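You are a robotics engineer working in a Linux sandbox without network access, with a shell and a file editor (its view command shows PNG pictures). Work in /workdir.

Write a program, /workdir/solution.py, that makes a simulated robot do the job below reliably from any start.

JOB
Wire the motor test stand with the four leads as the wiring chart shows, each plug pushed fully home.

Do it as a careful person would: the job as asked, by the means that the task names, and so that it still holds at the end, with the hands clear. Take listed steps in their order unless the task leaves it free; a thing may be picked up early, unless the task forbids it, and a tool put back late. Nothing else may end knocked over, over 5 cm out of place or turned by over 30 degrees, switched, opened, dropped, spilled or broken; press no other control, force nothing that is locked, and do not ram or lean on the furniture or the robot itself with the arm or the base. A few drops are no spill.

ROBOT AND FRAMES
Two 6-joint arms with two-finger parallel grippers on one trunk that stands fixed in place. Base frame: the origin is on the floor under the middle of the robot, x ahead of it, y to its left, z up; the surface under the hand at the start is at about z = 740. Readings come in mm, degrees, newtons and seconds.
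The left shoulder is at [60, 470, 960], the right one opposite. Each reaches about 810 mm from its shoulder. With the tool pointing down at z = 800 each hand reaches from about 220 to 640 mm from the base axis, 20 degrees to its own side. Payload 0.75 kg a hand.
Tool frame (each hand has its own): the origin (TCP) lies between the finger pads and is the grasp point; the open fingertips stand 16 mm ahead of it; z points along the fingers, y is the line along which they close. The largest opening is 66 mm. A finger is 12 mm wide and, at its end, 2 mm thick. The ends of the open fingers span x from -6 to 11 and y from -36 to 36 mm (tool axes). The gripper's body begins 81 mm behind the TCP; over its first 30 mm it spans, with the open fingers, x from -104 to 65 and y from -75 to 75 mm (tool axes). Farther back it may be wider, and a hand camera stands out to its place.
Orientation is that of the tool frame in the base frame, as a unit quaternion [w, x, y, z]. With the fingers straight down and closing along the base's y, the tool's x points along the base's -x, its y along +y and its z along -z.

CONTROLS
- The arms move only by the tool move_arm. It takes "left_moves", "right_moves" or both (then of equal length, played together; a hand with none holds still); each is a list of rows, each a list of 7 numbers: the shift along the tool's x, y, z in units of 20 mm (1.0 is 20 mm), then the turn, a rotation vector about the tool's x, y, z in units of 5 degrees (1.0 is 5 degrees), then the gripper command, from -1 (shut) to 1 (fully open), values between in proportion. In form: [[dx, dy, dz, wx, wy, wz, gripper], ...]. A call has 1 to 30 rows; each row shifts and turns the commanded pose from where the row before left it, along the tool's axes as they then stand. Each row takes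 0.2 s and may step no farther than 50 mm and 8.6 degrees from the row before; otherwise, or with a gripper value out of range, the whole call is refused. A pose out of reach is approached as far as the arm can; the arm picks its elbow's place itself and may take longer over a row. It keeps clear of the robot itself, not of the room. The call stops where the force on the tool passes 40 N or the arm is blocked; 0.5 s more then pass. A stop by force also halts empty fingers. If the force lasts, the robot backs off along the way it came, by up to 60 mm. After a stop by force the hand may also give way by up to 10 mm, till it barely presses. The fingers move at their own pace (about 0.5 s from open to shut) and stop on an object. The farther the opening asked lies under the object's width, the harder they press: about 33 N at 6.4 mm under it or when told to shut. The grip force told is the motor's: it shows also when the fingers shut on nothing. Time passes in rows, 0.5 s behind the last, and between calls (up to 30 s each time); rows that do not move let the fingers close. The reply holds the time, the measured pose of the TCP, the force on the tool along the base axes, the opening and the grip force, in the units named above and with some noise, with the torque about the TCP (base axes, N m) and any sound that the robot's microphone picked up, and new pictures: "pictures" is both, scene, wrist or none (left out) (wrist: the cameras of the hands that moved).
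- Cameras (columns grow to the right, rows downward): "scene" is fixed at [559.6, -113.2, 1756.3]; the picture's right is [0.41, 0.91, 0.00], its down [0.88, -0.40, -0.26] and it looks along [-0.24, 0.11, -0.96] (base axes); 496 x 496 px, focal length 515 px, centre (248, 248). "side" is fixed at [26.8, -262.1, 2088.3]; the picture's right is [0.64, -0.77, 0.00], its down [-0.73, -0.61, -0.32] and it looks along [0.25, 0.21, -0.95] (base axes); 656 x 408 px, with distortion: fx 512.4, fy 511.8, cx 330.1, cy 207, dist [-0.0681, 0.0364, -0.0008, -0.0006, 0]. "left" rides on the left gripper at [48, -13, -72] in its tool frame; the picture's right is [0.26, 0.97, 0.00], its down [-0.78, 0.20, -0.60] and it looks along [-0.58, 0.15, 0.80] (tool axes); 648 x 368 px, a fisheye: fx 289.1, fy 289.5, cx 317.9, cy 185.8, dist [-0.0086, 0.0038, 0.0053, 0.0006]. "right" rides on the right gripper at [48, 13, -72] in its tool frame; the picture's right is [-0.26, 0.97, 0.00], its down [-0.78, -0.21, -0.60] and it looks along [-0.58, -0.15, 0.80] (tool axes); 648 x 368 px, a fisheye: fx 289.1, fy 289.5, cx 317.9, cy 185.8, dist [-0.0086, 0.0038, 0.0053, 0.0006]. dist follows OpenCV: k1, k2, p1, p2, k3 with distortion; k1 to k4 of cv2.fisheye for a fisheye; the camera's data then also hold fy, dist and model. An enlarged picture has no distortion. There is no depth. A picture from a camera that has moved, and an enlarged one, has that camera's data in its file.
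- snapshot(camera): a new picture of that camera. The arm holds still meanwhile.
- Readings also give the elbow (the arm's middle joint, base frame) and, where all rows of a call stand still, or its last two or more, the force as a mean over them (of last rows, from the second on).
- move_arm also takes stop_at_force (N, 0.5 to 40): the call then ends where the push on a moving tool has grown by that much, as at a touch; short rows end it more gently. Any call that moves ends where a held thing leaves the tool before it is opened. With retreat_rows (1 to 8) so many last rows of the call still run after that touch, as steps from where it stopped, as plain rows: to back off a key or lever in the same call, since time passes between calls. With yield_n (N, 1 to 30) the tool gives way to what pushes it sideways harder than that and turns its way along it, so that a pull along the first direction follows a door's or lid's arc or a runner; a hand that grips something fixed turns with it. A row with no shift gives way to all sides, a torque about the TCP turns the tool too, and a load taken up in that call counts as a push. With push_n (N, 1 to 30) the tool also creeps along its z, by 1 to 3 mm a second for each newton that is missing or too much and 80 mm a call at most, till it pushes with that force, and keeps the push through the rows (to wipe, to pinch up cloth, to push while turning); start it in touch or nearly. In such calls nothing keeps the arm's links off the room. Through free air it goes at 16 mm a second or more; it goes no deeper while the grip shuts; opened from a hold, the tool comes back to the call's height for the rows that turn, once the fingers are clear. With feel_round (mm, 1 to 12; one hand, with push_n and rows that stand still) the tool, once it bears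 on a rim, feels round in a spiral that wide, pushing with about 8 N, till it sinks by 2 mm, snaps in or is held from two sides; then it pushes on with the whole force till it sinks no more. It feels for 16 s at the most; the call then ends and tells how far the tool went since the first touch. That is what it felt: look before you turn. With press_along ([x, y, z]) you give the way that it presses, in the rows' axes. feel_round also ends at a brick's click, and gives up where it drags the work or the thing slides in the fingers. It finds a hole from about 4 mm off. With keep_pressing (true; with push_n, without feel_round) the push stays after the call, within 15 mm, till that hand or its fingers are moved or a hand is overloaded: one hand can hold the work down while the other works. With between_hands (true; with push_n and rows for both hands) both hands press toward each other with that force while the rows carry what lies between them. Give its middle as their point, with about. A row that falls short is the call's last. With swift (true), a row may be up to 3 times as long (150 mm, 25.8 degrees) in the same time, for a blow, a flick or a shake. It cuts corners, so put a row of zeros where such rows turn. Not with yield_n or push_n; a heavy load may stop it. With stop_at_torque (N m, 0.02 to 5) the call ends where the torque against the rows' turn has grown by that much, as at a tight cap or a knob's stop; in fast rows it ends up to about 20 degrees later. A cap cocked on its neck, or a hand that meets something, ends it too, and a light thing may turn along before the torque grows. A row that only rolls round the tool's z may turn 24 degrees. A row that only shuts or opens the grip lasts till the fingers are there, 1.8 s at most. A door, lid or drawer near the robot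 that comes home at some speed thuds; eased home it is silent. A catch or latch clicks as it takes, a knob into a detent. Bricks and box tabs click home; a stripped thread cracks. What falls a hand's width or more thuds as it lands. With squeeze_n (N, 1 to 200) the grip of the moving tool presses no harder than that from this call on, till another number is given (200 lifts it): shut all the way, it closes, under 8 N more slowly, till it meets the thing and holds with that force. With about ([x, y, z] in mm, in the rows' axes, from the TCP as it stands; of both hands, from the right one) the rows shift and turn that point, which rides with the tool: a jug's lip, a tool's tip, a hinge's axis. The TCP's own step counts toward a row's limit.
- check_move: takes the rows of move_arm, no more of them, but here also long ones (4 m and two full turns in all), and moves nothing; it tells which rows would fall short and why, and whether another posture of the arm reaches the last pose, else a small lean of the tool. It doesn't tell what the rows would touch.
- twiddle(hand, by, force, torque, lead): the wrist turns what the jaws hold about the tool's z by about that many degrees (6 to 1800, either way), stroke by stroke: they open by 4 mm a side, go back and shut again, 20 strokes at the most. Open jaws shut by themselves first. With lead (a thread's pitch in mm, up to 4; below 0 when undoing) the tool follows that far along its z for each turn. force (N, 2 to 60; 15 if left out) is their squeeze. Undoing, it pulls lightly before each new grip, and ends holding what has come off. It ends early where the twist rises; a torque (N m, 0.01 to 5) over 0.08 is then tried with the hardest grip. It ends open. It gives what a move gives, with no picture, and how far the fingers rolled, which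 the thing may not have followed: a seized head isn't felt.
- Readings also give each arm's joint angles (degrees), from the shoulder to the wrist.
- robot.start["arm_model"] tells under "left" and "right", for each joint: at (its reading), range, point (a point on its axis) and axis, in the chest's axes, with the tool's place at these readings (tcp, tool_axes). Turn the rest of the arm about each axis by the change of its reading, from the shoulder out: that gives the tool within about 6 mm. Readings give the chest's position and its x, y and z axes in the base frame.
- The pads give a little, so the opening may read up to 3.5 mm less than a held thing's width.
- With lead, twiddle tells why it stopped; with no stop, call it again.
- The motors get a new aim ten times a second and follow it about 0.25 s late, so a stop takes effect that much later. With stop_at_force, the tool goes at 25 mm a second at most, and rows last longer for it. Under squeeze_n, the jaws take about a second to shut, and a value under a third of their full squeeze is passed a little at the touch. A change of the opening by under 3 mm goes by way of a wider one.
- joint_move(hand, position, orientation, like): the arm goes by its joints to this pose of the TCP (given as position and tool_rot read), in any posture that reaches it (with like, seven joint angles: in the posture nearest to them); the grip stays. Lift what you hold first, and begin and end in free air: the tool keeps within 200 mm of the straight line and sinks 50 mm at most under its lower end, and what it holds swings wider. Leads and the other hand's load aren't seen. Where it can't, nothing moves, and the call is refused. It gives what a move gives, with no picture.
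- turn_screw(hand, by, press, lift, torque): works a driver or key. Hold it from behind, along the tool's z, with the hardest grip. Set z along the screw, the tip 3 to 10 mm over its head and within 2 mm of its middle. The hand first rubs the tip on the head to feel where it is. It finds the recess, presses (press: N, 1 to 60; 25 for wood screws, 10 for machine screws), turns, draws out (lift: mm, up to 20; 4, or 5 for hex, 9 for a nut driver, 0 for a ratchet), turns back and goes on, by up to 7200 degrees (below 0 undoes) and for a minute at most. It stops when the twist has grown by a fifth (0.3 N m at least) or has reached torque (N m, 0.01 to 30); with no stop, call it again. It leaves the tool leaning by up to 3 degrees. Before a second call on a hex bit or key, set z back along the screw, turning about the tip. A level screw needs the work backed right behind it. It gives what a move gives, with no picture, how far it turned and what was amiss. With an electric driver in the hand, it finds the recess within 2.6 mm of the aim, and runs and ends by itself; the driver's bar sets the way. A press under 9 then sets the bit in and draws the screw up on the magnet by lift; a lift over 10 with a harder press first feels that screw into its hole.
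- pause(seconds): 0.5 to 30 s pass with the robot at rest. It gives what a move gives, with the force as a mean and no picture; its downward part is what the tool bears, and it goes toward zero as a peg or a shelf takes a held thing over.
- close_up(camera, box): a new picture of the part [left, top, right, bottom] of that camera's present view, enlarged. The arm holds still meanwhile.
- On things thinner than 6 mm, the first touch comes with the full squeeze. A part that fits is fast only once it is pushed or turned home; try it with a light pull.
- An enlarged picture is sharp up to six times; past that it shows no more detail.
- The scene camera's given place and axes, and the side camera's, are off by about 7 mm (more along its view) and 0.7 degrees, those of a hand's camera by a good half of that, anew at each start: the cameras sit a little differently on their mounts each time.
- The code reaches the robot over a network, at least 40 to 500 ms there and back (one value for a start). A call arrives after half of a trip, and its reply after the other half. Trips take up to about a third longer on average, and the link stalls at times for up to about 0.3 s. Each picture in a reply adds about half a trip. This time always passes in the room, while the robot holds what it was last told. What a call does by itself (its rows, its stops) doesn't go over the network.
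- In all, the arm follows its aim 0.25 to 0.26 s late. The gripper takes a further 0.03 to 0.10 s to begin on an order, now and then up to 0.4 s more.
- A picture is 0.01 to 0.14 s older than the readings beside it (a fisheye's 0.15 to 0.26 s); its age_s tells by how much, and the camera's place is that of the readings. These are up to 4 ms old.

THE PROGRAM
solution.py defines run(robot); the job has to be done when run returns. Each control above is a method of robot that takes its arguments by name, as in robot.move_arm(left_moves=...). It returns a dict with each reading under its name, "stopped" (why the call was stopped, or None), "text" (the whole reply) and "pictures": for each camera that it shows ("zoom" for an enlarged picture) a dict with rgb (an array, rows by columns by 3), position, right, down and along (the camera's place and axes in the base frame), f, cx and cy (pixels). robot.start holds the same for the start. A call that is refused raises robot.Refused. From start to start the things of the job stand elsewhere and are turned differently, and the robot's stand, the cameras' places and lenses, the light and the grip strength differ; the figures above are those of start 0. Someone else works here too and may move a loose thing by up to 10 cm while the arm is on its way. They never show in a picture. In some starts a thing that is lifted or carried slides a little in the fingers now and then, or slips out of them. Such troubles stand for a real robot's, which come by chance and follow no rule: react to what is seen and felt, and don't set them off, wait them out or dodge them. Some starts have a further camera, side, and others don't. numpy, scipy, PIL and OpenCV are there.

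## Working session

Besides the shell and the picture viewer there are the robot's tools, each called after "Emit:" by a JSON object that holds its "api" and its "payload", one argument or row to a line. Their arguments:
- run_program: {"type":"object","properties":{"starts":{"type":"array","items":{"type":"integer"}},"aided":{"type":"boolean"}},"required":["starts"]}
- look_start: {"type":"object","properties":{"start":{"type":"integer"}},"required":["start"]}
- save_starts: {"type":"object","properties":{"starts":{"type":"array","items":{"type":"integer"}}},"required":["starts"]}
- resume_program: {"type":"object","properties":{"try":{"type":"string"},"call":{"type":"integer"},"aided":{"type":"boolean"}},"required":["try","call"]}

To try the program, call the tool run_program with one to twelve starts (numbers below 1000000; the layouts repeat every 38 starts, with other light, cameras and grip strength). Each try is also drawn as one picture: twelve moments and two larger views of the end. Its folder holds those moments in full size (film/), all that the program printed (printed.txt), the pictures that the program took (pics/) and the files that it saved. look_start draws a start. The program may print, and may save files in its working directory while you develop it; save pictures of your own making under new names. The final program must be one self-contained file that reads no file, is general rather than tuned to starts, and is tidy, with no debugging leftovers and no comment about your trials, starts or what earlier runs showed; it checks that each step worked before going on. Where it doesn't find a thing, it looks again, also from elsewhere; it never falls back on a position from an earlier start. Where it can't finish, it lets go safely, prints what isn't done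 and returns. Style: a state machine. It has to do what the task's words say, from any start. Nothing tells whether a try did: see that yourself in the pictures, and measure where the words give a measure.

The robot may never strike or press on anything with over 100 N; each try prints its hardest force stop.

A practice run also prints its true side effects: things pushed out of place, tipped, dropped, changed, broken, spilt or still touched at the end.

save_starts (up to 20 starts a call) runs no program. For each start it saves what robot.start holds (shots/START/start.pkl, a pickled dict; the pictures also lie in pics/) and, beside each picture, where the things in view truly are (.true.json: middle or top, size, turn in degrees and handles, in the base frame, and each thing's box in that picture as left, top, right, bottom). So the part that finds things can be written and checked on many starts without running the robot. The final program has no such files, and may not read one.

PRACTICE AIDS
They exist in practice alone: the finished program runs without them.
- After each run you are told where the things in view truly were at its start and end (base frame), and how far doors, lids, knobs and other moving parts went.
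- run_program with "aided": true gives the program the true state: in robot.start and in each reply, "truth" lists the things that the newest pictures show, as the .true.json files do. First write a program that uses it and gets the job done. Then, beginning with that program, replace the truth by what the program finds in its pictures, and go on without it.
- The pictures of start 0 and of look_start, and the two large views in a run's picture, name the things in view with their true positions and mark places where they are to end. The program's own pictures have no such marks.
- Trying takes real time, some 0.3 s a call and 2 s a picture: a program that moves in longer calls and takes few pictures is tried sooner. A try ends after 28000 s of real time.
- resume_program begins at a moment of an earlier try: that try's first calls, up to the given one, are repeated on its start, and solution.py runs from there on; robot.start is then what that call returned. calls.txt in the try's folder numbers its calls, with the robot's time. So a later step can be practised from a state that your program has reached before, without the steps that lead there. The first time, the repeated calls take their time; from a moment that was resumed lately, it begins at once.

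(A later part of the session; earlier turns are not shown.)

```bash
cd /workdir && cat parts/p1_geometry.py parts/p2_models.py parts/p3_fit.py
```

```text
"""Wires the motor test stand: four leads, eight plugs, each pushed fully home.

The arms' readings are only roughly true, so all fine work is guided by the hand cameras: edge
models of the fingers, plugs and devices are fitted to enlarged pictures. Lengths are in mm and
angles in degrees; a pose is a 4 x 4 matrix.
"""
import contextlib
import itertools
from dataclasses import dataclass, field
from functools import cached_property, lru_cache, partial

import cv2
import numpy as np
from scipy.optimize import least_squares
from scipy.spatial import ConvexHull, KDTree
from scipy.spatial.transform import Rotation

# ---------------------------------------------------------------------------- geometry

X, Y, Z = np.eye(3)
inv = np.linalg.inv
norm = np.linalg.norm


def pose(shift=(0, 0, 0), turn=(0, 0, 0)):
    """The pose with this origin and this rotation vector."""
    result = np.eye(4)
    result[:3, :3] = cv2.Rodrigues(np.radians(np.array(turn, float)))[0]
    result[:3, 3] = shift
    return result


def turn_of(frame):
    return Rotation.from_matrix(frame[:3, :3]).as_rotvec(degrees=True)


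def heading(frame):
    """The direction of a pose's x axis, seen from above."""
    return np.degrees(np.arctan2(frame[1, 0], frame[0, 0]))


def place(frame, points):
    return np.asarray(points, float) @ frame[:3, :3].T + frame[:3, 3]


def moved(frame, shift):
    """The pose, shifted along the base's axes."""
    return pose(shift) @ frame


def unit(vectors):
    return vectors / np.maximum(norm(vectors, axis=-1, keepdims=True), 1e-9)


def wrapped(angle):
    return (angle + 180) % 360 - 180


def corners(*spans):
    return np.array(list(itertools.product(*spans)), float)


class Solid:
    """A convex body, with its faces' planes and its edges."""

    def __init__(self, points):
        self.points = np.array(points, float)
        hull = ConvexHull(self.points)
        self.planes = np.unique(hull.equations.round(5), axis=0)
        edges = [(np.intersect1d(hull.simplices[i], hull.simplices[j]), (i, j))
                 for i, others in enumerate(hull.neighbors) for j in others
                 if i < j and hull.equations[i, :3] @ hull.equations[j, :3] < 0.9995]
        self.edges = self.points[np.array([ends for ends, _ in edges])]
        self.edge_faces = hull.equations[np.array([faces for _, faces in edges]), :3]

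    def hides(self, eye, points, margin=0.0):
        """Which points lie behind the body, grown by the margin, as seen from the eye."""
        start = self.planes[:, :3] @ eye + self.planes[:, 3] - margin
        rate = (points - eye) @ self.planes[:, :3].T
        crossing = -start / np.where(np.abs(rate) < 1e-9, 1e-9, rate)
        enters = np.where(rate < 0, crossing, 0).max(axis=1)
        leaves = np.where(rate >= 0, crossing, 1).min(axis=1)
        return np.maximum(enters, 0) < np.minimum(leaves, 1)

    def seen_edges(self, eye):
        """The edges on the outline (the body lies on the side of edge x sight line), and the creases."""
        sight = self.edges[:, 0] - eye
        facing = (np.einsum("efk,ek->ef", self.edge_faces, sight) < 0).sum(axis=1)
        outline = self.edges[facing == 1].copy()
        side = np.cross(outline[:, 1] - outline[:, 0], outline[:, 0] - eye)
        wrong = np.einsum("ek,ek->e", side, self.points.mean(axis=0) - outline[:, 0]) < 0
        outline[wrong] = outline[wrong, ::-1]
        return outline, self.edges[facing == 2]


def octagon(width, height, chamfer):
    y, z = width / 2, height / 2
    quarter = [(y, z - chamfer), (y - chamfer, z)]
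    return np.array([(a * p, b * q) for a, b in corners((-1, 1), (-1, 1)) for p, q in quarter])


def outline_of(size, sides=24):
    """A circle (one number: its diameter) or a rectangle (two numbers), counterclockwise."""
    if len(size) == 2:
        return np.array([(1, 1), (-1, 1), (-1, -1), (1, -1)]) * np.array(size) / 2
    angles = np.arange(sides) * 2 * np.pi / sides
    return np.c_[np.cos(angles), np.sin(angles)] * size[0] / 2


def loft(*sections):
    """The convex body through these (x, cross-section) pairs."""
    return Solid(np.concatenate([np.c_[np.full(len(shape), x), shape] for x, shape in sections]))


def loop(points):
    """The edges of a closed polygon."""
    return np.stack([points, np.roll(points, -1, axis=0)], axis=1)

# ---------------------------------------------------------------------------- what the things look like

BRIGHT, DARK, EITHER, RIM, CREASE = range(5)
"""Kinds of edge: brighter or darker inside, of unknown contrast, and a plug's outline or crease."""

TABLE = 740.0
FINGERTIP = 16.0
FULL_OPENING = 66.0


def finger_section(side, back):
    """A finger's corners this far behind its tip: far inner, near inner, near outer, far outer."""
    far, near, inner, outer = -5 - 0.36 * back, 5 + 0.189 * back, 0.099 * back - 0.11, 0.453 * back + 1.56
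    return np.array([(x, side * y, FINGERTIP - back) for x, y in ((far, inner), (near, inner), (near, outer), (far, outer))])


FINGERS = {side: Solid(np.r_[finger_section(side, 0), finger_section(side, 70)]) for side in (-1, 1)}


@lru_cache(maxsize=64)
def hand_points(opening):
    """Points on the outside of a hand: its fingers, their rail, the camera and the housing."""
    fingers = [(max(x, -29), side * (opening / 2 + min(abs(y), 25)), z)
               for side in (-1, 1) for back in range(0, 89, 8) for x, y, z in finger_section(side, back)[2:]]
    rail = corners((-20, 20), np.linspace(-76, 76, 9), (-72, -100))
    return np.r_[fingers, rail, corners((40, 70), (-30, 30), (-62, -100)), corners((-110, -65), (-27, 27), (-92, -135))]


def finger_edges(picture, frame, reach):
    """The outline of both fingers' ends, as the hand's camera sees it."""
    edges = []
    for side in (-1, 1):
        tip, root = (finger_section(side, back) + side * Y * picture.opening / 2 for back in (0, 35))
        path = np.array([root[0], tip[0], tip[1], tip[2], root[2]])[::-side]
        edges.append(loop(path)[:-1])
    return [(np.concatenate(edges), DARK, [])]


class PlugShape:
    """A plug. Its origin is the middle of the body's shoulder, and x points along the metal tip.

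    Pushed home, its origin lies home_depth behind the device's face.
    """

    BODY, BOOT = 34.0, 12.0

    def __init__(self, width, height, tip, tip_length, boot, home_depth):
        self.width, self.height, self.tip_size, self.tip_length = width, height, np.array(tip, float), tip_length
        self.home_depth = home_depth
        end, middle = octagon(width - 5, height - 5, 1.7), octagon(width, height, 2.5)
        self.body = loft((0, end), (-2.5, middle), (2.5 - self.BODY, middle), (-self.BODY, end))
        self.tip = loft((0, outline_of(tip)), (tip_length, outline_of(tip)))
        self.boot = loft((-self.BODY, outline_of(boot[:1])), (-self.BODY - self.BOOT, outline_of(boot[1:])))
        self.cable = loft((-self.BODY - self.BOOT, outline_of([7])), (-self.BODY - self.BOOT - 25, outline_of([12])))

    def screens(self, frame, margin):
        return [(solid, frame, margin) for solid in (self.body, self.tip, self.boot, self.cable)]

    def edges(self, picture, frame, reach, screens=()):
        eye, screens = place(inv(frame), picture.eye), [*screens, *picture.fingers(0.7)]
        outline, creases = self.body.seen_edges(eye)
        before_body = [(self.boot, frame, 0.4), (self.tip, frame, 0.2), (self.cable, frame, 0), *screens]
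        groups = [(outline, RIM, before_body)]
        if reach < 17:
            groups.append((self.tip.seen_edges(eye)[0], EITHER, [(self.body, frame, 0.3), *screens]))
            groups.append((self.boot.seen_edges(eye)[0], DARK, [(self.body, frame, -0.3), (self.cable, frame, 0), *screens]))
        if reach < 10:
            groups.append((creases, CREASE, before_body))
        return groups


PLUGS = {
    "orange": PlugShape(21, 21, [12], 11, [11, 7.5], 0.4),
    "yellow": PlugShape(16, 16, [7], 11, [9.5, 5.7], 0.35),
    "green": PlugShape(23, 14, [14, 5], 10, [10, 6.5], 0.6),
    "grey": PlugShape(21, 17, [12, 8], 10.5, [9.7, 6], 0.65),
}


class DeviceShape:
    """A device. Its origin is the middle of its face at the sockets' height, and x points inward."""

    SOCKET_HEIGHT, TOP = 36.0, 30.4

    def __init__(self, width, name_width, sockets, paint, front_labels):
        self.width, self.sockets, self.paint = width, sockets, np.array(paint)
        self.painted = corners([20.5], np.linspace(6 - width / 2, width / 2 - 6, 20), [self.TOP])
        self.boxes = [np.array([(front, -width / 2, -self.SOCKET_HEIGHT), (120, width / 2, top)]) for front, top in ((0, self.TOP), (48, 88))]
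        self.solid = Solid(corners(*self.boxes[0].T))
        half = width / 2 - 4
        self.foot = np.array([[(0, -half, -33), (0, half, -33)]])
        self.groups = [(self.on_face(PLUGS[colour].tip_size + 0.95, y, 0), DARK) for colour, y in sockets.items()]
        self.groups += [(np.concatenate([self.on_face([46, 10], y, 21.1) for y in sockets.values()]), front_labels)]
        labels = [self.on_top([10.1, 46], 11.25, y) for y in sockets.values()] + [self.on_top([15.1, name_width], 32.3, 0)]
        self.groups += [(np.concatenate(labels), BRIGHT)]
        self.groups += [(np.array([[(x, -half, z), (x, half, z)] for x, z in ((0, 27.25), (2.9, self.TOP))]), EITHER)]

    @staticmethod
    def on_face(size, y, z):
        shape = outline_of(size, 16)[::-1] + (y, z)
        return loop(np.c_[np.zeros(len(shape)), shape])

    def on_top(self, size, x, y):
        return loop(np.c_[outline_of(size) + (x, y), np.full(4, self.TOP)])

    def edges(self, picture, frame, reach, screens=()):
        screens = [*screens, *picture.fingers(1.0)]
        groups = self.groups + [(self.foot, DARK)] * (reach > 10)
        return [(edges, kind, screens) for edges, kind in groups]


DEVICES = {
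    "servo drive": DeviceShape(254, 120, {"orange": -90, "yellow": -30, "green": 30, "grey": 90}, (0.32, 0.33, 0.39), BRIGHT),
    "motor block": DeviceShape(200, 120, {"green": -60, "yellow": 0, "orange": 60}, (0.8, 0.84, 0.94), EITHER),
    "jog box": DeviceShape(90, 76, {"grey": 0}, (1.0, 0.88, 0.33), EITHER),
}

# ---------------------------------------------------------------------------- pictures

MAP_BORDER = 160


class Picture:
    """An enlarged picture from a hand camera, with the pose of the tool that took it."""

    def __init__(self, data, tool, mount, opening, white):
        self.rgb = data["rgb"]
        self.f, self.centre = data["f"], np.array([data["cx"], data["cy"]]) - 0.5
        self.tool, self.camera, self.opening, self.white = tool, tool @ mount, opening, white
        self.eye = self.camera[:3, 3]
        self.noise = max(0.15, 1.5 * float(np.median(np.abs(self.slopes()[0].mean(axis=2)))))

    def smoothed(self, sigma):
        return cv2.GaussianBlur(self.rgb.astype(np.float32), (0, 0), sigma)

    @lru_cache(maxsize=1)
    def slopes(self):
        smooth = self.smoothed(1.0)
        return [cv2.Sobel(smooth, cv2.CV_32F, *axis) / 8 for axis in ((1, 0), (0, 1))]

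    def project(self, points):
        local = (points - self.eye) @ self.camera[:3, :3]
        return self.f * local[..., :2] / np.maximum(local[..., 2:], 1.0) + self.centre

    def shows(self, points, border=3):
        pixels = self.project(points)
        ahead = (points - self.eye) @ self.camera[:3, 2] > 5
        return ahead & (pixels >= border).all(axis=-1) & (pixels < len(self.rgb) - border).all(axis=-1)

    def at_height(self, pixels, height):
        """The points at this height that these pixels show."""
        rays = np.c_[(pixels - self.centre) / self.f, np.ones(len(pixels))] @ self.camera[:3, :3].T
        return self.eye + rays * (height - self.eye[2]) / np.minimum(rays[:, 2:], -0.1)

    def scale_at(self, point):
        """Pixels to a millimetre at this point."""
        return self.f / max((point - self.eye) @ self.camera[:3, 2], 1.0)

    def fingers(self, margin):
        """The hand's own fingers, as things that hide others."""
        return [(FINGERS[side], self.tool @ pose(side * Y * self.opening / 2), margin) for side in (-1, 1)]

    def values(self, image, points):
        """What this image, of the picture's size, holds where these points show."""
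        return sample(image, self.project(points)[None])[0]

    def hidden(self, points, screens):
        """Which points lie behind any of the screens: (solid, its pose, margin)."""
        result = np.zeros(len(points), bool)
        for solid, frame, margin in screens:
            back = inv(frame)
            result |= solid.hides(place(back, self.eye), place(back, points), margin)
        return result

    @cached_property
    def masks(self):
        """How well each pixel has each lead's colour, or is black (0 to 1), judged against the table."""
        relative = (self.smoothed(1.3) + 4) / (self.white + 4).astype(np.float32)
        red, blue = np.log(relative[..., 0] / relative[..., 1]), np.log(relative[..., 2] / relative[..., 1])
        level = relative.max(axis=-1)
        table = (np.hypot(red, blue) < 0.06) & (level > 0.5)
        if table.mean() > 0.15:
            red, blue = red - np.median(red[table]), blue - np.median(blue[table])
        tests = {
            "orange": [(red - 0.24) / 0.08, (red + 0.25 * blue) / 0.08, (level - 0.26) / 0.06],
            "yellow": [(-blue - 0.3) / 0.1, (0.04 - 0.25 * blue - red) / 0.08, (red + 0.18) / 0.08, (level - 0.26) / 0.06],
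            "green": [(-red - 0.27) / 0.1, (0.02 - blue) / 0.06, (level - 0.17) / 0.05],
            "grey": [(blue - red - 0.07) / 0.05, (blue - 0.03) / 0.04, (red + 0.28) / 0.08, (level - 0.35) / 0.08],
            "black": [(0.42 - level) / 0.1],
        }
        return {name: np.clip(0.5 + 0.5 * np.min(each, axis=0), 0, 1).astype(np.float32) for name, each in tests.items()}

    @cached_property
    def thick_masks(self):
        """For each lead, where its colour lies as thick as a plug's body."""
        scale = self.scale_at(self.at_height(np.full((1, 2), len(self.rgb) / 2), TABLE)[0])
        disc = cv2.getStructuringElement(cv2.MORPH_ELLIPSE, (2 * int(4.8 * scale) + 1,) * 2)
        return {colour: cv2.morphologyEx((self.masks[colour] > 0.5).astype(np.uint8), cv2.MORPH_OPEN, disc) for colour in PLUGS}

    @lru_cache(maxsize=1)
    def edge_maps(self):
        """At half size: how well an edge lies near each pixel, for 16 directions and 8 unsigned ones."""
        dx, dy = (slope.mean(axis=2) for slope in self.slopes())
        strength = np.maximum(np.hypot(dx, dy) - 2 * self.noise, 0)
        strength, direction = strength / (strength + 4 * self.noise), np.arctan2(dy, dx)
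        maps = [strength * np.clip(6 * np.cos(direction - k * np.pi / 8) - 4.8, 0, 1).astype(np.float32) for k in range(16)]
        maps = [cv2.dilate(each, np.ones((3, 3)))[::2, ::2] for each in maps]
        maps += [np.maximum(maps[k], maps[k + 8]) for k in range(8)]
        maps = [cv2.GaussianBlur(each, (0, 0), 0.8) - cv2.blur(each, (21, 21)) for each in maps]
        return np.pad(np.array(maps), ((0, 0), (MAP_BORDER,) * 2, (MAP_BORDER,) * 2))


def sample(image, pixels):
    pixels = pixels.astype(np.float32)
    return cv2.remap(image, pixels[..., 0], pixels[..., 1], cv2.INTER_LINEAR, borderMode=cv2.BORDER_REPLICATE)


@dataclass
class Marks:
    """Points along a model's visible edges, with each edge's inward direction in the picture."""
    points: np.ndarray
    pixels: np.ndarray
    inward: np.ndarray
    kinds: np.ndarray


def marks_of(picture, frame, groups, spacing):
    """Spreads marks over groups of edges: (edges in the model's axes, kind, screens)."""
    found = []
    for edges, kind, screens in groups:
        ends = place(frame, edges)
        span = np.diff(picture.project(ends), axis=1)[:, 0]
        counts = np.clip(np.round(norm(span, axis=1) / spacing), 0, 60).astype(int)
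        counts[norm(span, axis=1) > spacing / 4] = np.maximum(counts, 1)[norm(span, axis=1) > spacing / 4]
        which = np.repeat(np.arange(len(ends)), counts)
        share = (np.arange(len(which)) - np.repeat(np.cumsum(counts) - counts, counts) + 0.5) / counts[which]
        points = ends[which, 0] + share[:, None] * (ends[which, 1] - ends[which, 0])
        along = unit(picture.project(points + 0.1 * unit(ends[which, 1] - ends[which, 0])) - picture.project(points))
        keep = picture.shows(points) & ~picture.hidden(points, screens)
        found.append((points[keep], (along[:, ::-1] * (1, -1))[keep], np.full(keep.sum(), kind)))
    points, inward, kinds = (np.concatenate(part) for part in zip(*found))
    return Marks(points, picture.project(points), inward, kinds)


def edge_strength(picture, marks, pixels):
    """How strongly the picture shows each mark's kind of edge at these pixels (marks x places x 2)."""
    dx, dy = (sample(slope, pixels) for slope in picture.slopes())
    nx, ny = marks.inward[:, 0, None, None], marks.inward[:, 1, None, None]
    across, along = dx * nx + dy * ny, dx * ny - dy * nx
    sign = np.select([marks.kinds == BRIGHT, marks.kinds == DARK], [1, -1], 0)[:, None]
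    strength = np.where(sign != 0, sign * across.mean(axis=2), np.sqrt((across ** 2).mean(axis=2)))
    return strength, np.sqrt((along ** 2).mean(axis=2))


def edges_near(picture, marks, reach, mask):
    """The edges that each mark could belong to: their offsets along its inward direction, and weights."""
    steps = np.arange(-reach - 1, reach + 2.0)
    line = marks.pixels[:, None] + steps[None, :, None] * marks.inward[:, None]
    tangent = marks.inward[:, None, ::-1] * (1, -1)
    strength, skew = np.mean([edge_strength(picture, marks, line + k * tangent) for k in (-2.5, 0, 2.5)], axis=0)
    before, middle, after = strength[:, :-2], strength[:, 1:-1], strength[:, 2:]
    peak = (middle > before) & (middle >= after)
    offsets = steps[1:-1] + np.where(peak, 0.5 * (after - before) / np.maximum(2 * middle - before - after, 1e-6), 0)
    clear = np.maximum(middle - skew[:, 1:-1] - picture.noise, 0)
    weights = peak * clear / (clear + 4 * picture.noise)
    if mask is not None:
        inner, outer = (sample(mask, line[:, 1:-1] + k * marks.inward[:, None]) for k in (3, -3))
        weights *= np.where((marks.kinds == RIM)[:, None], np.clip(1.5 * (inner - outer) + 0.05 * inner, 0, 1), 1)
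        weights *= np.where((marks.kinds == CREASE)[:, None], np.maximum(inner, outer), 1)
    return offsets, weights


@dataclass
class Fit:
    """A fitted pose, with the marks used and how far each was confirmed by an edge (0 to 1)."""
    frame: np.ndarray
    marks: Marks
    confirmed: np.ndarray
    cost: float = 0.0

    def share(self, *kinds):
        chosen = np.isin(self.marks.kinds, kinds) if kinds else np.ones(len(self.confirmed), bool)
        return float(self.confirmed[chosen].mean()) if chosen.sum() >= 6 else 0.0

    def gain(self):
        return float((self.confirmed - 0.35).sum())


def fit_edges(picture, model, start, expected, pivot, spread, reaches, mask=None):
    """Fits a model's pose to a picture's edges, beginning at the pose start.

    model(picture, frame, reach) gives the groups of edges. The pose is held near the expected one:
    spread says how far it may be shifted along, and turned about, the axes of the pose pivot.
    """
    frame, back, stiffness = start, inv(pivot), 1 / np.array(spread, float) ** 2
    for reach in reaches:
        marks = marks_of(picture, frame, model(picture, frame, reach), 7)
        if len(marks.points) < 12:
            return Fit(frame, marks, np.zeros(len(marks.points)))
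        offsets, weights = edges_near(picture, marks, reach, mask)
        nudges = [pivot @ pose(row[:3], row[3:]) @ back for row in 0.01 * np.eye(6)]
        rates = np.stack([((picture.project(place(nudge, marks.points)) - marks.pixels) * marks.inward).sum(axis=1)
                          for nudge in nudges], axis=1) / 0.01
        change = back @ frame @ inv(expected) @ pivot
        so_far, step = np.r_[change[:3, 3], turn_of(change)], np.zeros(6)
        for width in np.geomspace(reach / 2, max(reach / 6, 0.7), 8):
            pull = weights * np.exp(-0.5 * ((offsets - (rates @ step)[:, None]) / width) ** 2)
            total = pull.sum(axis=1)
            goal, trust = (pull * offsets).sum(axis=1) / (total + 1e-9), total / (total + 0.15)
            weighted = rates.T * trust / (1 + 0.2 * width ** 2)
            step = np.linalg.solve(weighted @ rates + np.diag(stiffness), weighted @ goal - stiffness * so_far)
        frame = pivot @ pose(step[:3], step[3:]) @ back @ frame
    near = np.abs(offsets - (rates @ step)[:, None]) < 1.3
    return Fit(frame, marks, np.clip(3 * (weights * near).max(axis=1), 0, 1), float((so_far + step) ** 2 @ stiffness))


def match_outline(picture, model, frame, radius, count=3):
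    """Slides, turns and scales a model's outline over a picture: the poses that match best."""
    marks = marks_of(picture, frame, model(picture, frame, 20), 12)
    if len(marks.points) < 12:
        return []
    middle, reach = marks.points.mean(axis=0), int(min(radius / 2, MAP_BORDER - 50))
    sight, maps, found = unit(middle - picture.eye), picture.edge_maps(), []
    angles = np.arctan2(marks.inward[:, 1], marks.inward[:, 0]) + np.pi * (marks.kinds == DARK)
    for twist, further in itertools.product(np.arange(-7.5, 8, 2.5), (-0.1, -0.05, 0, 0.05, 0.1)):
        change = pose(middle + further * (middle - picture.eye), twist * sight) @ pose(-middle)
        pixels = np.round(picture.project(place(change, marks.points)) / 2).astype(int) + MAP_BORDER - reach
        pixels = np.clip(pixels, 0, maps.shape[1] - 2 * reach - 1)
        layers = np.round((angles + np.radians(twist)) * 8 / np.pi).astype(int)
        layers = np.where(marks.kinds <= DARK, layers % 16, 16 + layers % 8)
        score = sum(maps[k, v:v + 2 * reach + 1, u:u + 2 * reach + 1] for k, (u, v) in zip(layers, pixels))
        peaks = np.argwhere(score >= cv2.dilate(score, np.ones((9, 9))))
        for v, u in peaks[np.argsort(-score[tuple(peaks.T)])[:count]]:
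            slide = 2 * np.array([u - reach, v - reach]) / picture.scale_at(place(change, middle))
            found.append((float(score[v, u]), moved(change @ frame, picture.camera[:3, :2] @ slide)))
    best = []
    for _, candidate in sorted(found, key=lambda each: -each[0]):
        if all(norm(picture.project(candidate[:3, 3]) - picture.project(other[:3, 3])) > 10 for other in best):
            best.append(candidate)
    return best[:count]
```

```bash
cd /workdir && cat parts/p4_find.py parts/p5_arm.py
```

```text
# ---------------------------------------------------------------------------- finding things

MIDDLE = -PlugShape.BODY / 2 * X
SOCKET_LEVEL = TABLE + DeviceShape.SOCKET_HEIGHT


def fit_device(picture, name, expected, radius, screens=()):
    """Fits a device that lies within the radius of the expected pose."""
    model, spread = partial(DEVICES[name].edges, screens=screens), [20 + radius / 5] * 3 + [4] * 3
    starts = match_outline(picture, model, expected, radius * picture.scale_at(expected[:3, 3])) if radius else []
    return max((fit_edges(picture, model, start, expected, picture.tool, spread, [16, 9, 6, 4]) for start in starts or [expected]), key=Fit.gain)


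def has_paint(picture, name, frame):
    """Whether the colour on top, judged against the table's, is this device's rather than another's."""
    points = place(frame, DEVICES[name].painted)
    points = points[picture.shows(points) & ~picture.hidden(points, picture.fingers(3))]
    if len(points) < 5:
        return False
    seen = (np.median(picture.values(picture.rgb, points), axis=0) + 1) / picture.white
    return name == min(DEVICES, key=lambda each: norm(np.log(seen / DEVICES[each].paint)))


def fit_plug(picture, colour, start, spread=(20, 20, 20, 7, 7, 15)):
    """Fits a plug that lies within a few millimetres of this pose."""
    reach = int(np.clip(4.5 * picture.scale_at(start[:3, 3]), 10, 40))
    reaches = [reach] + [each for each in (25, 16, 9, 5) if each < reach]
    return fit_edges(picture, PLUGS[colour].edges, start, start, start @ pose(MIDDLE), spread, reaches, picture.masks[colour])


def likeness(picture, colour, frame):
    """How much the picture shows a plug in this pose (up to 1): a coloured body, a black boot, a cable."""
    shape, mask, scale = PLUGS[colour], picture.masks[colour], picture.scale_at(frame[:3, 3])
    outline = shape.body.seen_edges(place(inv(frame), picture.eye))[0]
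    marks = marks_of(picture, frame, [(outline, RIM, [(shape.boot, frame, 0.4), (shape.tip, frame, 0.2), *picture.fingers(3)])], 2 * scale)
    if len(marks.points) < 10:
        return 0.0
    rim = sample(mask, marks.pixels[:, None] + np.array([-3.5, -1.5, 1.5, 4])[:, None] * scale * marks.inward[:, None]).mean(axis=0)
    boot = picture.values(picture.masks["black"], place(frame, corners((-38, -41, -44), (-1, 1), [1]))).mean()
    cable = picture.values(mask, place(frame, corners((-50, -54), (-3, 0, 3), [-1]))).reshape(2, 3).max(axis=1).mean()
    return float(rim @ (-1, -1, 1, 1) / 2 * (0.6 + 0.25 * boot + 0.15 * cable) * min(1, len(marks.points) / 36))


@dataclass(eq=False)
class Plug:
    """A plug as a picture shows it."""
    colour: str
    fit: Fit
    picture: Picture
    close: bool = False

    @cached_property
    def likeness(self):
        return likeness(self.picture, self.colour, self.fit.frame)

    def quality(self):
        return self.likeness + 0.5 * self.fit.share() - max(0, TABLE - 2 - self.middle[2]) / 40

    @property
    def middle(self):
        return place(self.fit.frame, MIDDLE)

    @property
    def roll(self):
        """How far it is rolled about its length; at 0 and at 180 it lies flat."""
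        return np.degrees(np.arctan2(*self.fit.frame[2, 1:3])) % 180

    @property
    def on_side(self):
        return bool(PLUGS[self.colour].width > PLUGS[self.colour].height and abs(self.roll - 90) < 55)

    @property
    def size(self):
        """Its width and its height, as it lies."""
        return (PLUGS[self.colour].width, PLUGS[self.colour].height)[::-1 if self.on_side else 1]

    @cached_property
    def frame(self):
        """Its pose without the roll; level, unless it is seen from close by to point up or down."""
        pitch = np.degrees(np.arcsin(-self.fit.frame[2, 0]))
        return pose(self.middle, heading(self.fit.frame) * Z) @ pose(turn=pitch * (self.close and abs(pitch) > 5) * Y) @ pose(-MIDDLE)


def thick_spots(picture, colour, screens):
    """The points on the table where a patch of a lead's colour has about the size of a plug."""
    _, _, sizes, centres = cv2.connectedComponentsWithStats(picture.thick_masks[colour])
    points = picture.at_height(centres[1:], TABLE + PLUGS[colour].height / 2)
    return [point for point, area, hidden in zip(points, sizes[1:, -1], picture.hidden(points, screens))
            if not hidden and 130 < area / picture.scale_at(point) ** 2 < 2200]


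def plug_at(picture, colour, point):
    """The plug whose body shows at this point, whichever way it points."""
    rating, sight = partial(likeness, picture, colour), unit(point - picture.eye)
    starts = sorted((pose(point, yaw * Z) @ pose(-MIDDLE) for yaw in range(0, 360, 15)), key=rating)[-3:]
    starts = [max((moved(frame @ pose(along * X), farther * sight) for along in (-6, -3, 0, 3, 6) for farther in (-30, -15, 0, 8)), key=rating)
              for frame in starts]
    return max((Plug(colour, fit_plug(picture, colour, start), picture) for start in starts), key=Plug.quality)


def plug_near(picture, colour, expected, radius, screens):
    """The plug that a close picture shows within the radius of the expected pose, or None."""
    shape, middle = PLUGS[colour], place(expected, MIDDLE)
    found = [Plug(colour, fit_plug(picture, colour, expected), picture)]
    if found[0].quality() < 1.2:
        found += [plug_at(picture, colour, point) for point in thick_spots(picture, colour, screens) if norm((point - middle)[:2]) < radius]
    best = max(found, key=Plug.quality)
    if shape.width > shape.height:
        rolled = [Plug(colour, fit_plug(picture, colour, best.frame @ pose(turn=roll * X)), picture) for roll in (0, 55, 90, 125)]
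        best = max(best, *rolled, key=lambda each: each.fit.share() - 0.08 * each.on_side)
    show(picture, best.fit, f"{colour} {best.likeness:.2f}{' on side' * int(best.on_side)}")  # dev
    return Plug(colour, best.fit, picture, True) if best.likeness > 0.35 and best.fit.share() > 0.3 else None


def fit_held(picture, colour, held):
    """Fits the plug between the fingers, where it may have slid or tipped."""
    frame, spread = picture.tool @ held, (10, 3, 10, 4, 15, 4)
    fit = fit_plug(picture, colour, frame, spread)
    if fit.share() > 0.65:
        return fit
    starts = [frame @ pose(MIDDLE + (along, 0, up), pitch * Y) @ pose(-MIDDLE) for along in (-5, 0, 5) for up in (-4, 2) for pitch in (-20, 0, 20)]
    return max(fit, *(fit_plug(picture, colour, start, spread) for start in starts), key=Fit.gain)
# ---------------------------------------------------------------------------- arms

DOWN = pose(turn=180 * Y)


def reading_pose(reply, side):
    w, x, y, z = reply[f"{side}_tool_rot"]
    return pose(reply[f"{side}_position"], Rotation.from_quat([x, y, z, w]).as_rotvec(degrees=True))


def camera_pose(data):
    axes = np.array([data["right"], data["down"], data["along"]]).T
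    return pose(data["position"], Rotation.from_matrix(axes).as_rotvec(degrees=True))


def tool_pose(position, yaw=0.0, tilt=0.0):
    """A hand that points down, leaning its fingers by tilt toward the direction yaw."""
    return pose(position, yaw * Z) @ pose(turn=-tilt * Y) @ DOWN


def view_pose(centre, distance, yaw, tilt):
    """A hand whose camera sees this point just clear of the fingertips."""
    return tool_pose(centre, yaw, tilt) @ pose([0.22 * distance - 48, 0, 72 - distance])


def between(start, end, step, turn_step):
    """The poses along the straight way from start to end, without the first."""
    shift, turn = end[:3, 3] - start[:3, 3], turn_of(inv(start) @ end)
    count = int(max(1, np.ceil(norm(shift) / step), np.ceil(norm(turn) / turn_step)))
    return [moved(start @ pose(turn=turn * k / count), shift * k / count) for k in range(1, count + 1)]


class Chain:
    """An arm's six joints, and the way from their angles to the tool's pose and back."""

    USED = [0, 1, 3, 4, 5, 6]

    def __init__(self, start, side):
        model, chest = start["arm_model"][side], np.array(start["chest position"])
        self.home, self.limits = np.array(model["at"])[self.USED], np.array(model["range"])[self.USED]
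        self.limits[3:5] = np.clip(self.limits[3:5], [[-128], [2]], 128)  # the wrist neither straightens nor flips
        self.points, self.axes = np.array(model["point"])[self.USED] + chest, unit(np.array(model["axis"])[self.USED])
        self.tool = pose(model["tcp"] + chest, Rotation.from_matrix(np.array(model["tool_axes"]).T).as_rotvec(degrees=True))
        self.shoulder, elbow, _, wrist = self.points[1:5]
        self.wrist, self.length = place(inv(self.tool), wrist), norm(elbow - self.shoulder) + norm(wrist - elbow)

    def forward(self, joints):
        """The tool's pose, and how it changes with each joint."""
        turns = Rotation.from_rotvec(self.axes * (joints - self.home)[:, None], degrees=True).as_matrix()
        frame, axes, points = np.eye(4), np.empty((6, 3)), np.empty((6, 3))
        for k, (turn, point) in enumerate(zip(turns, self.points)):
            axes[k], points[k] = frame[:3, :3] @ self.axes[k], frame[:3, :3] @ point + frame[:3, 3]
            frame[:3, :3] = frame[:3, :3] @ turn
            frame[:3, 3] = points[k] - frame[:3, :3] @ point
        frame = frame @ self.tool
        return frame, np.r_[np.radians(np.cross(axes, frame[:3, 3] - points)).T, axes.T]

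    def solve(self, target, joints):
        """The joint angles near these that give the pose, or None."""
        for _ in range(25):
            frame, rates = self.forward(joints)
            error = np.r_[target[:3, 3] - frame[:3, 3], turn_of(target @ inv(frame))]
            if np.abs(error).max() < 0.01:
                return joints
            step = np.linalg.solve(rates.T @ rates + 1e-3 * np.eye(6), rates.T @ error)
            joints = joints + step * min(1, 20 / np.abs(step).max())
        return None

    def spare_reach(self, target):
        """How much farther the wrist could go from the shoulder."""
        return self.length - norm(place(target, self.wrist) - self.shoulder)

    def bearing(self, point):
        x, y, _ = point - self.shoulder
        return np.degrees(np.arctan2(y, x))

    def posture(self, target):
        """Joint angles for this pose, with the elbow up and well within all limits, or None."""
        if self.spare_reach(target) < 6:
            return None
        swing = self.bearing(place(target, self.wrist)) - self.bearing(self.points[4])
        twist = heading(target) - heading(self.tool) - swing
        joints = self.solve(target, self.home + np.array([swing, 0, 0, 0, 0, wrapped(twist)]) * self.axes[:, 2].round())
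        if joints is None:
            return None
        joints = wrapped(joints)
        return joints if np.all(np.abs(joints - self.limits.mean(axis=1)) < np.ptp(self.limits, axis=1) / 2 - 8) else None

    def glides(self, start, end):
        """Whether the tool can go straight from one pose to the other without the wrist having to unwind."""
        path = [joints for joints in map(self.posture, (start, *between(start, end, 200, 20))) if joints is not None]
        return all(np.abs(after - before).max() < 120 for before, after in zip(path, path[1:]))

    def drawn_in(self, target):
        """The pose, brought toward the shoulder as far as needed to be in easy reach."""
        inward = unit((self.shoulder - place(target, self.wrist)) * (1, 1, 0))
        for _ in range(3):
            target = moved(target, inward * max(0, 10 - self.spare_reach(target)))
        return target

    def dead_band(self, joints):
        """How far friction lets each joint trail its command; it grows as the arm reaches out."""
        lever = np.degrees(abs(self.forward(joints)[1][2, 1]))
        return np.array([0.0005 * lever, 0.00135 * lever, 0.33, 0.03, 0.03, 0.1])


class Hand:
    """One arm with its gripper and camera. Its joints and poses are the readings, corrected by the offsets."""

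    STIFFNESS = np.radians([70, 265, 220, 35, 60, 10])
    """Newton metres for each degree that a joint's command leads it."""

    def __init__(self, robot, side):
        self.robot, self.side, self.sign = robot, side, 1 if side == "left" else -1
        self.chain, self.lens = Chain(robot.start, side), robot.start["pictures"][side]
        self.mount = self.given_mount = inv(reading_pose(robot.start, side)) @ camera_pose(self.lens)
        self.offsets, self.friction_lead, self.grip, self.white = np.zeros(6), np.zeros(6), 1.0, np.full(3, 170.0)
        self.read(robot.start)
        self.command, self.command_known = self.joints, True

    def correct(self, offsets):
        self.command, self.offsets = self.command + offsets - self.offsets, offsets
        self.read(self.reply)

    def read(self, reply):
        self.reply, self.opening = reply, reply[f"{self.side}_gripper_width"]
        self.force = np.array(reply[f"{self.side}_contact_force"])
        self.locate(reading_pose(reply, self.side))

    def locate(self, tool_as_read):
        angles = np.array(self.reply[f"{self.side}_joint angles"])[Chain.USED]
        solved = self.chain.solve(tool_as_read, angles)
        self.joints = (angles if solved is None else solved) + self.offsets
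        self.tool = self.chain.forward(self.joints)[0]

    def as_read(self, joints):
        """The tool's pose at these joint angles, as the robot reckons it."""
        return self.chain.forward(joints - self.offsets)[0]

    def send(self, commands):
        """Steps the command through these joint angles. False if the move was stopped or fell short."""
        poses = [self.as_read(joints) for joints in (self.command, *commands)]
        poses = poses[:1] + [each for start, end in zip(poses, poses[1:]) for each in between(start, end, 48, 8.3)]
        steps = [inv(start) @ end for start, end in zip(poses, poses[1:])]
        rows = [[*(step[:3, 3] / 20).tolist(), *(turn_of(step) / 5).tolist(), self.grip] for step in steps]
        for first in range(0, len(rows), 30):
            self.read(self.robot.move_arm(**{f"{self.side}_moves": rows[first:first + 30]}))
            note(self, len(rows))  # dev
            if self.reply["stopped"] or "out of reach" in self.reply["text"]:
                self.forget_command()
                return False
        self.command = commands[-1]
        return True

    def forget_command(self):
        self.command, self.command_known, self.friction_lead = self.joints, False, np.zeros(6)

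    def restate_command(self):
        """Rows are steps from the last command; after a move that ended early, this makes it known again."""
        tool, like = self.as_read(self.command), np.insert(self.command - self.offsets, 2, 0)
        orientation = np.roll(Rotation.from_matrix(tool[:3, :3]).as_quat(), 1)
        with contextlib.suppress(self.robot.Refused):
            self.read(self.robot.joint_move(hand=self.side, position=tool[:3, 3].tolist(), orientation=orientation.tolist(), like=like.tolist()))
            self.command_known = not self.reply["stopped"]
            note(self, "restated")  # dev

    def follow(self, path):
        """Takes the arm through these joint angles, leading each joint by its sag and its dead band."""
        joints, sag, commands = self.joints, self.command - self.joints - self.friction_lead, []
        for goal in path:
            change = goal - joints
            self.friction_lead = np.where(np.abs(change) > 0.03, self.chain.dead_band(goal) * np.sign(change), self.friction_lead)
            rates = self.chain.forward(joints + change / 2)[1]
            count = max(norm(rates[:3] @ change) / 40, norm(rates[3:] @ change) / 7, np.abs(change).max() / 8)
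            commands += list(np.linspace(joints, goal, int(count) + 2)[1:] + self.friction_lead + sag)
            joints = goal
        self.wanted = self.chain.forward(joints)[0]  # dev
        return bool(commands) and self.send(commands)

    def move(self, *targets):
        """Goes through these poses in straight lines."""
        waypoints = [each for start, end in zip((self.tool, *targets), targets) for each in between(start, end, 24, 6)]
        return self.follow([joints for joints in map(self.chain.posture, waypoints) if joints is not None])

    def ease(self, target):
        """Goes slowly to a pose nearby, and lets the arm settle there."""
        return self.move(*between(self.tool, target, 5, 2), target, target)

    def swing(self, target):
        """Goes by the joints to a pose in free air, or as near to it as the arm reaches."""
        if not self.command_known:
            self.restate_command()
        joints = self.chain.posture(self.chain.drawn_in(target))
        return joints is not None and self.follow([joints])

    def lead_toward(self, direction):
        """By how much each joint's command has to lead it for the tool to go this way in free air."""
        sag = self.command - self.joints - self.friction_lead
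        change = np.linalg.lstsq(self.chain.forward(self.joints)[1], np.r_[direction, 0, 0, 0], rcond=None)[0]
        self.friction_lead = self.chain.dead_band(self.joints) * np.clip(change / 0.02, -1, 1)
        return sag + self.friction_lead

    def press(self, target, lead, force, point):
        """Aims at a pose nearby, and presses with this force at this point.

        The joints differ in stiffness, so each one's command leads by what its share of the force
        needs, on top of the lead that it had in free air.
        """
        joints, rates = self.chain.solve(target, self.joints), self.chain.forward(self.joints)[1]
        if joints is None:
            return False
        torques = (np.degrees(rates[:3].T @ force) + rates[3:].T @ np.cross(point - self.tool[:3, 3], force)) / 1000
        self.wanted = target  # dev
        command = joints + lead + torques / self.STIFFNESS
        return self.send([(self.command + command) / 2, command, command, command])

    def wipe(self, shift):
        """Sets the fingertips lightly on the table just below them, and draws them along it."""
        back = self.tool[:3, :3].T
        for step in (0 * shift, shift / 15):
            rows = [[*(back @ step / 20).tolist(), 0, 0, 0, self.grip]] * 15
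            self.read(self.robot.move_arm(**{f"{self.side}_moves": rows}, push_n=3, press_along=(back @ -Z).tolist()))
            note(self, "wipe")  # dev
        self.forget_command()

    def set_opening(self, opening):
        """Sets the opening that the fingers take during the next move."""
        self.grip = float(2 * opening / FULL_OPENING - 1)

    def open_to(self, opening):
        self.set_opening(opening)
        return self.send([self.command])

    def look(self, centre, radius):
        """An enlarged picture of what lies within the radius of this point. Pictures come late, so the arm settles first."""
        self.read(self.robot.pause(seconds=0.5))
        rim = place(inv(self.tool @ self.mount), centre) + np.c_[outline_of([2 * radius], 12), np.zeros(12)]
        angle = np.arctan2(norm(rim[:, :2], axis=1), rim[:, 2])
        pixels = unit(rim[:, :2]) * angle[:, None] * self.lens["f"] + (self.lens["cx"], self.lens["cy"])
        size = np.array(self.lens["rgb"].shape[1::-1])
        box = [*np.clip(pixels.min(axis=0), 0, size - 40), *np.clip(pixels.max(axis=0), 40, size)]
        reply = self.robot.close_up(camera=self.side, box=[int(each) for each in box])
        data = reply["pictures"]["zoom"]
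        "heard" in reply["text"] and log("NOTE in close_up", reply["text"][-80:].replace("\n", " "))  # dev
        self.locate(camera_pose(data) @ inv(self.given_mount))
        picture = Picture(data, self.tool, self.mount, self.opening, self.white)
        keep(self, data, picture)  # dev
        return picture

    def find_fingers(self):
        """Finds where the camera truly sits on the hand, from the outline of the open fingers."""
        picture = self.look(place(self.tool, 5 * Z), 55)
        fits = [fit_edges(picture, finger_edges, start, picture.tool, picture.camera, [5, 5, 5, 0.4, 0.4, 0.4], [16, 9, 5, 4])
                for start in match_outline(picture, finger_edges, picture.tool, 110)]
        fit = max(fits, key=Fit.share, default=None)
        show(picture, fit, "fingers")  # dev
        if fit is None or fit.share() < 0.6:
            return False
        self.mount = inv(fit.frame) @ picture.camera
        return True
```

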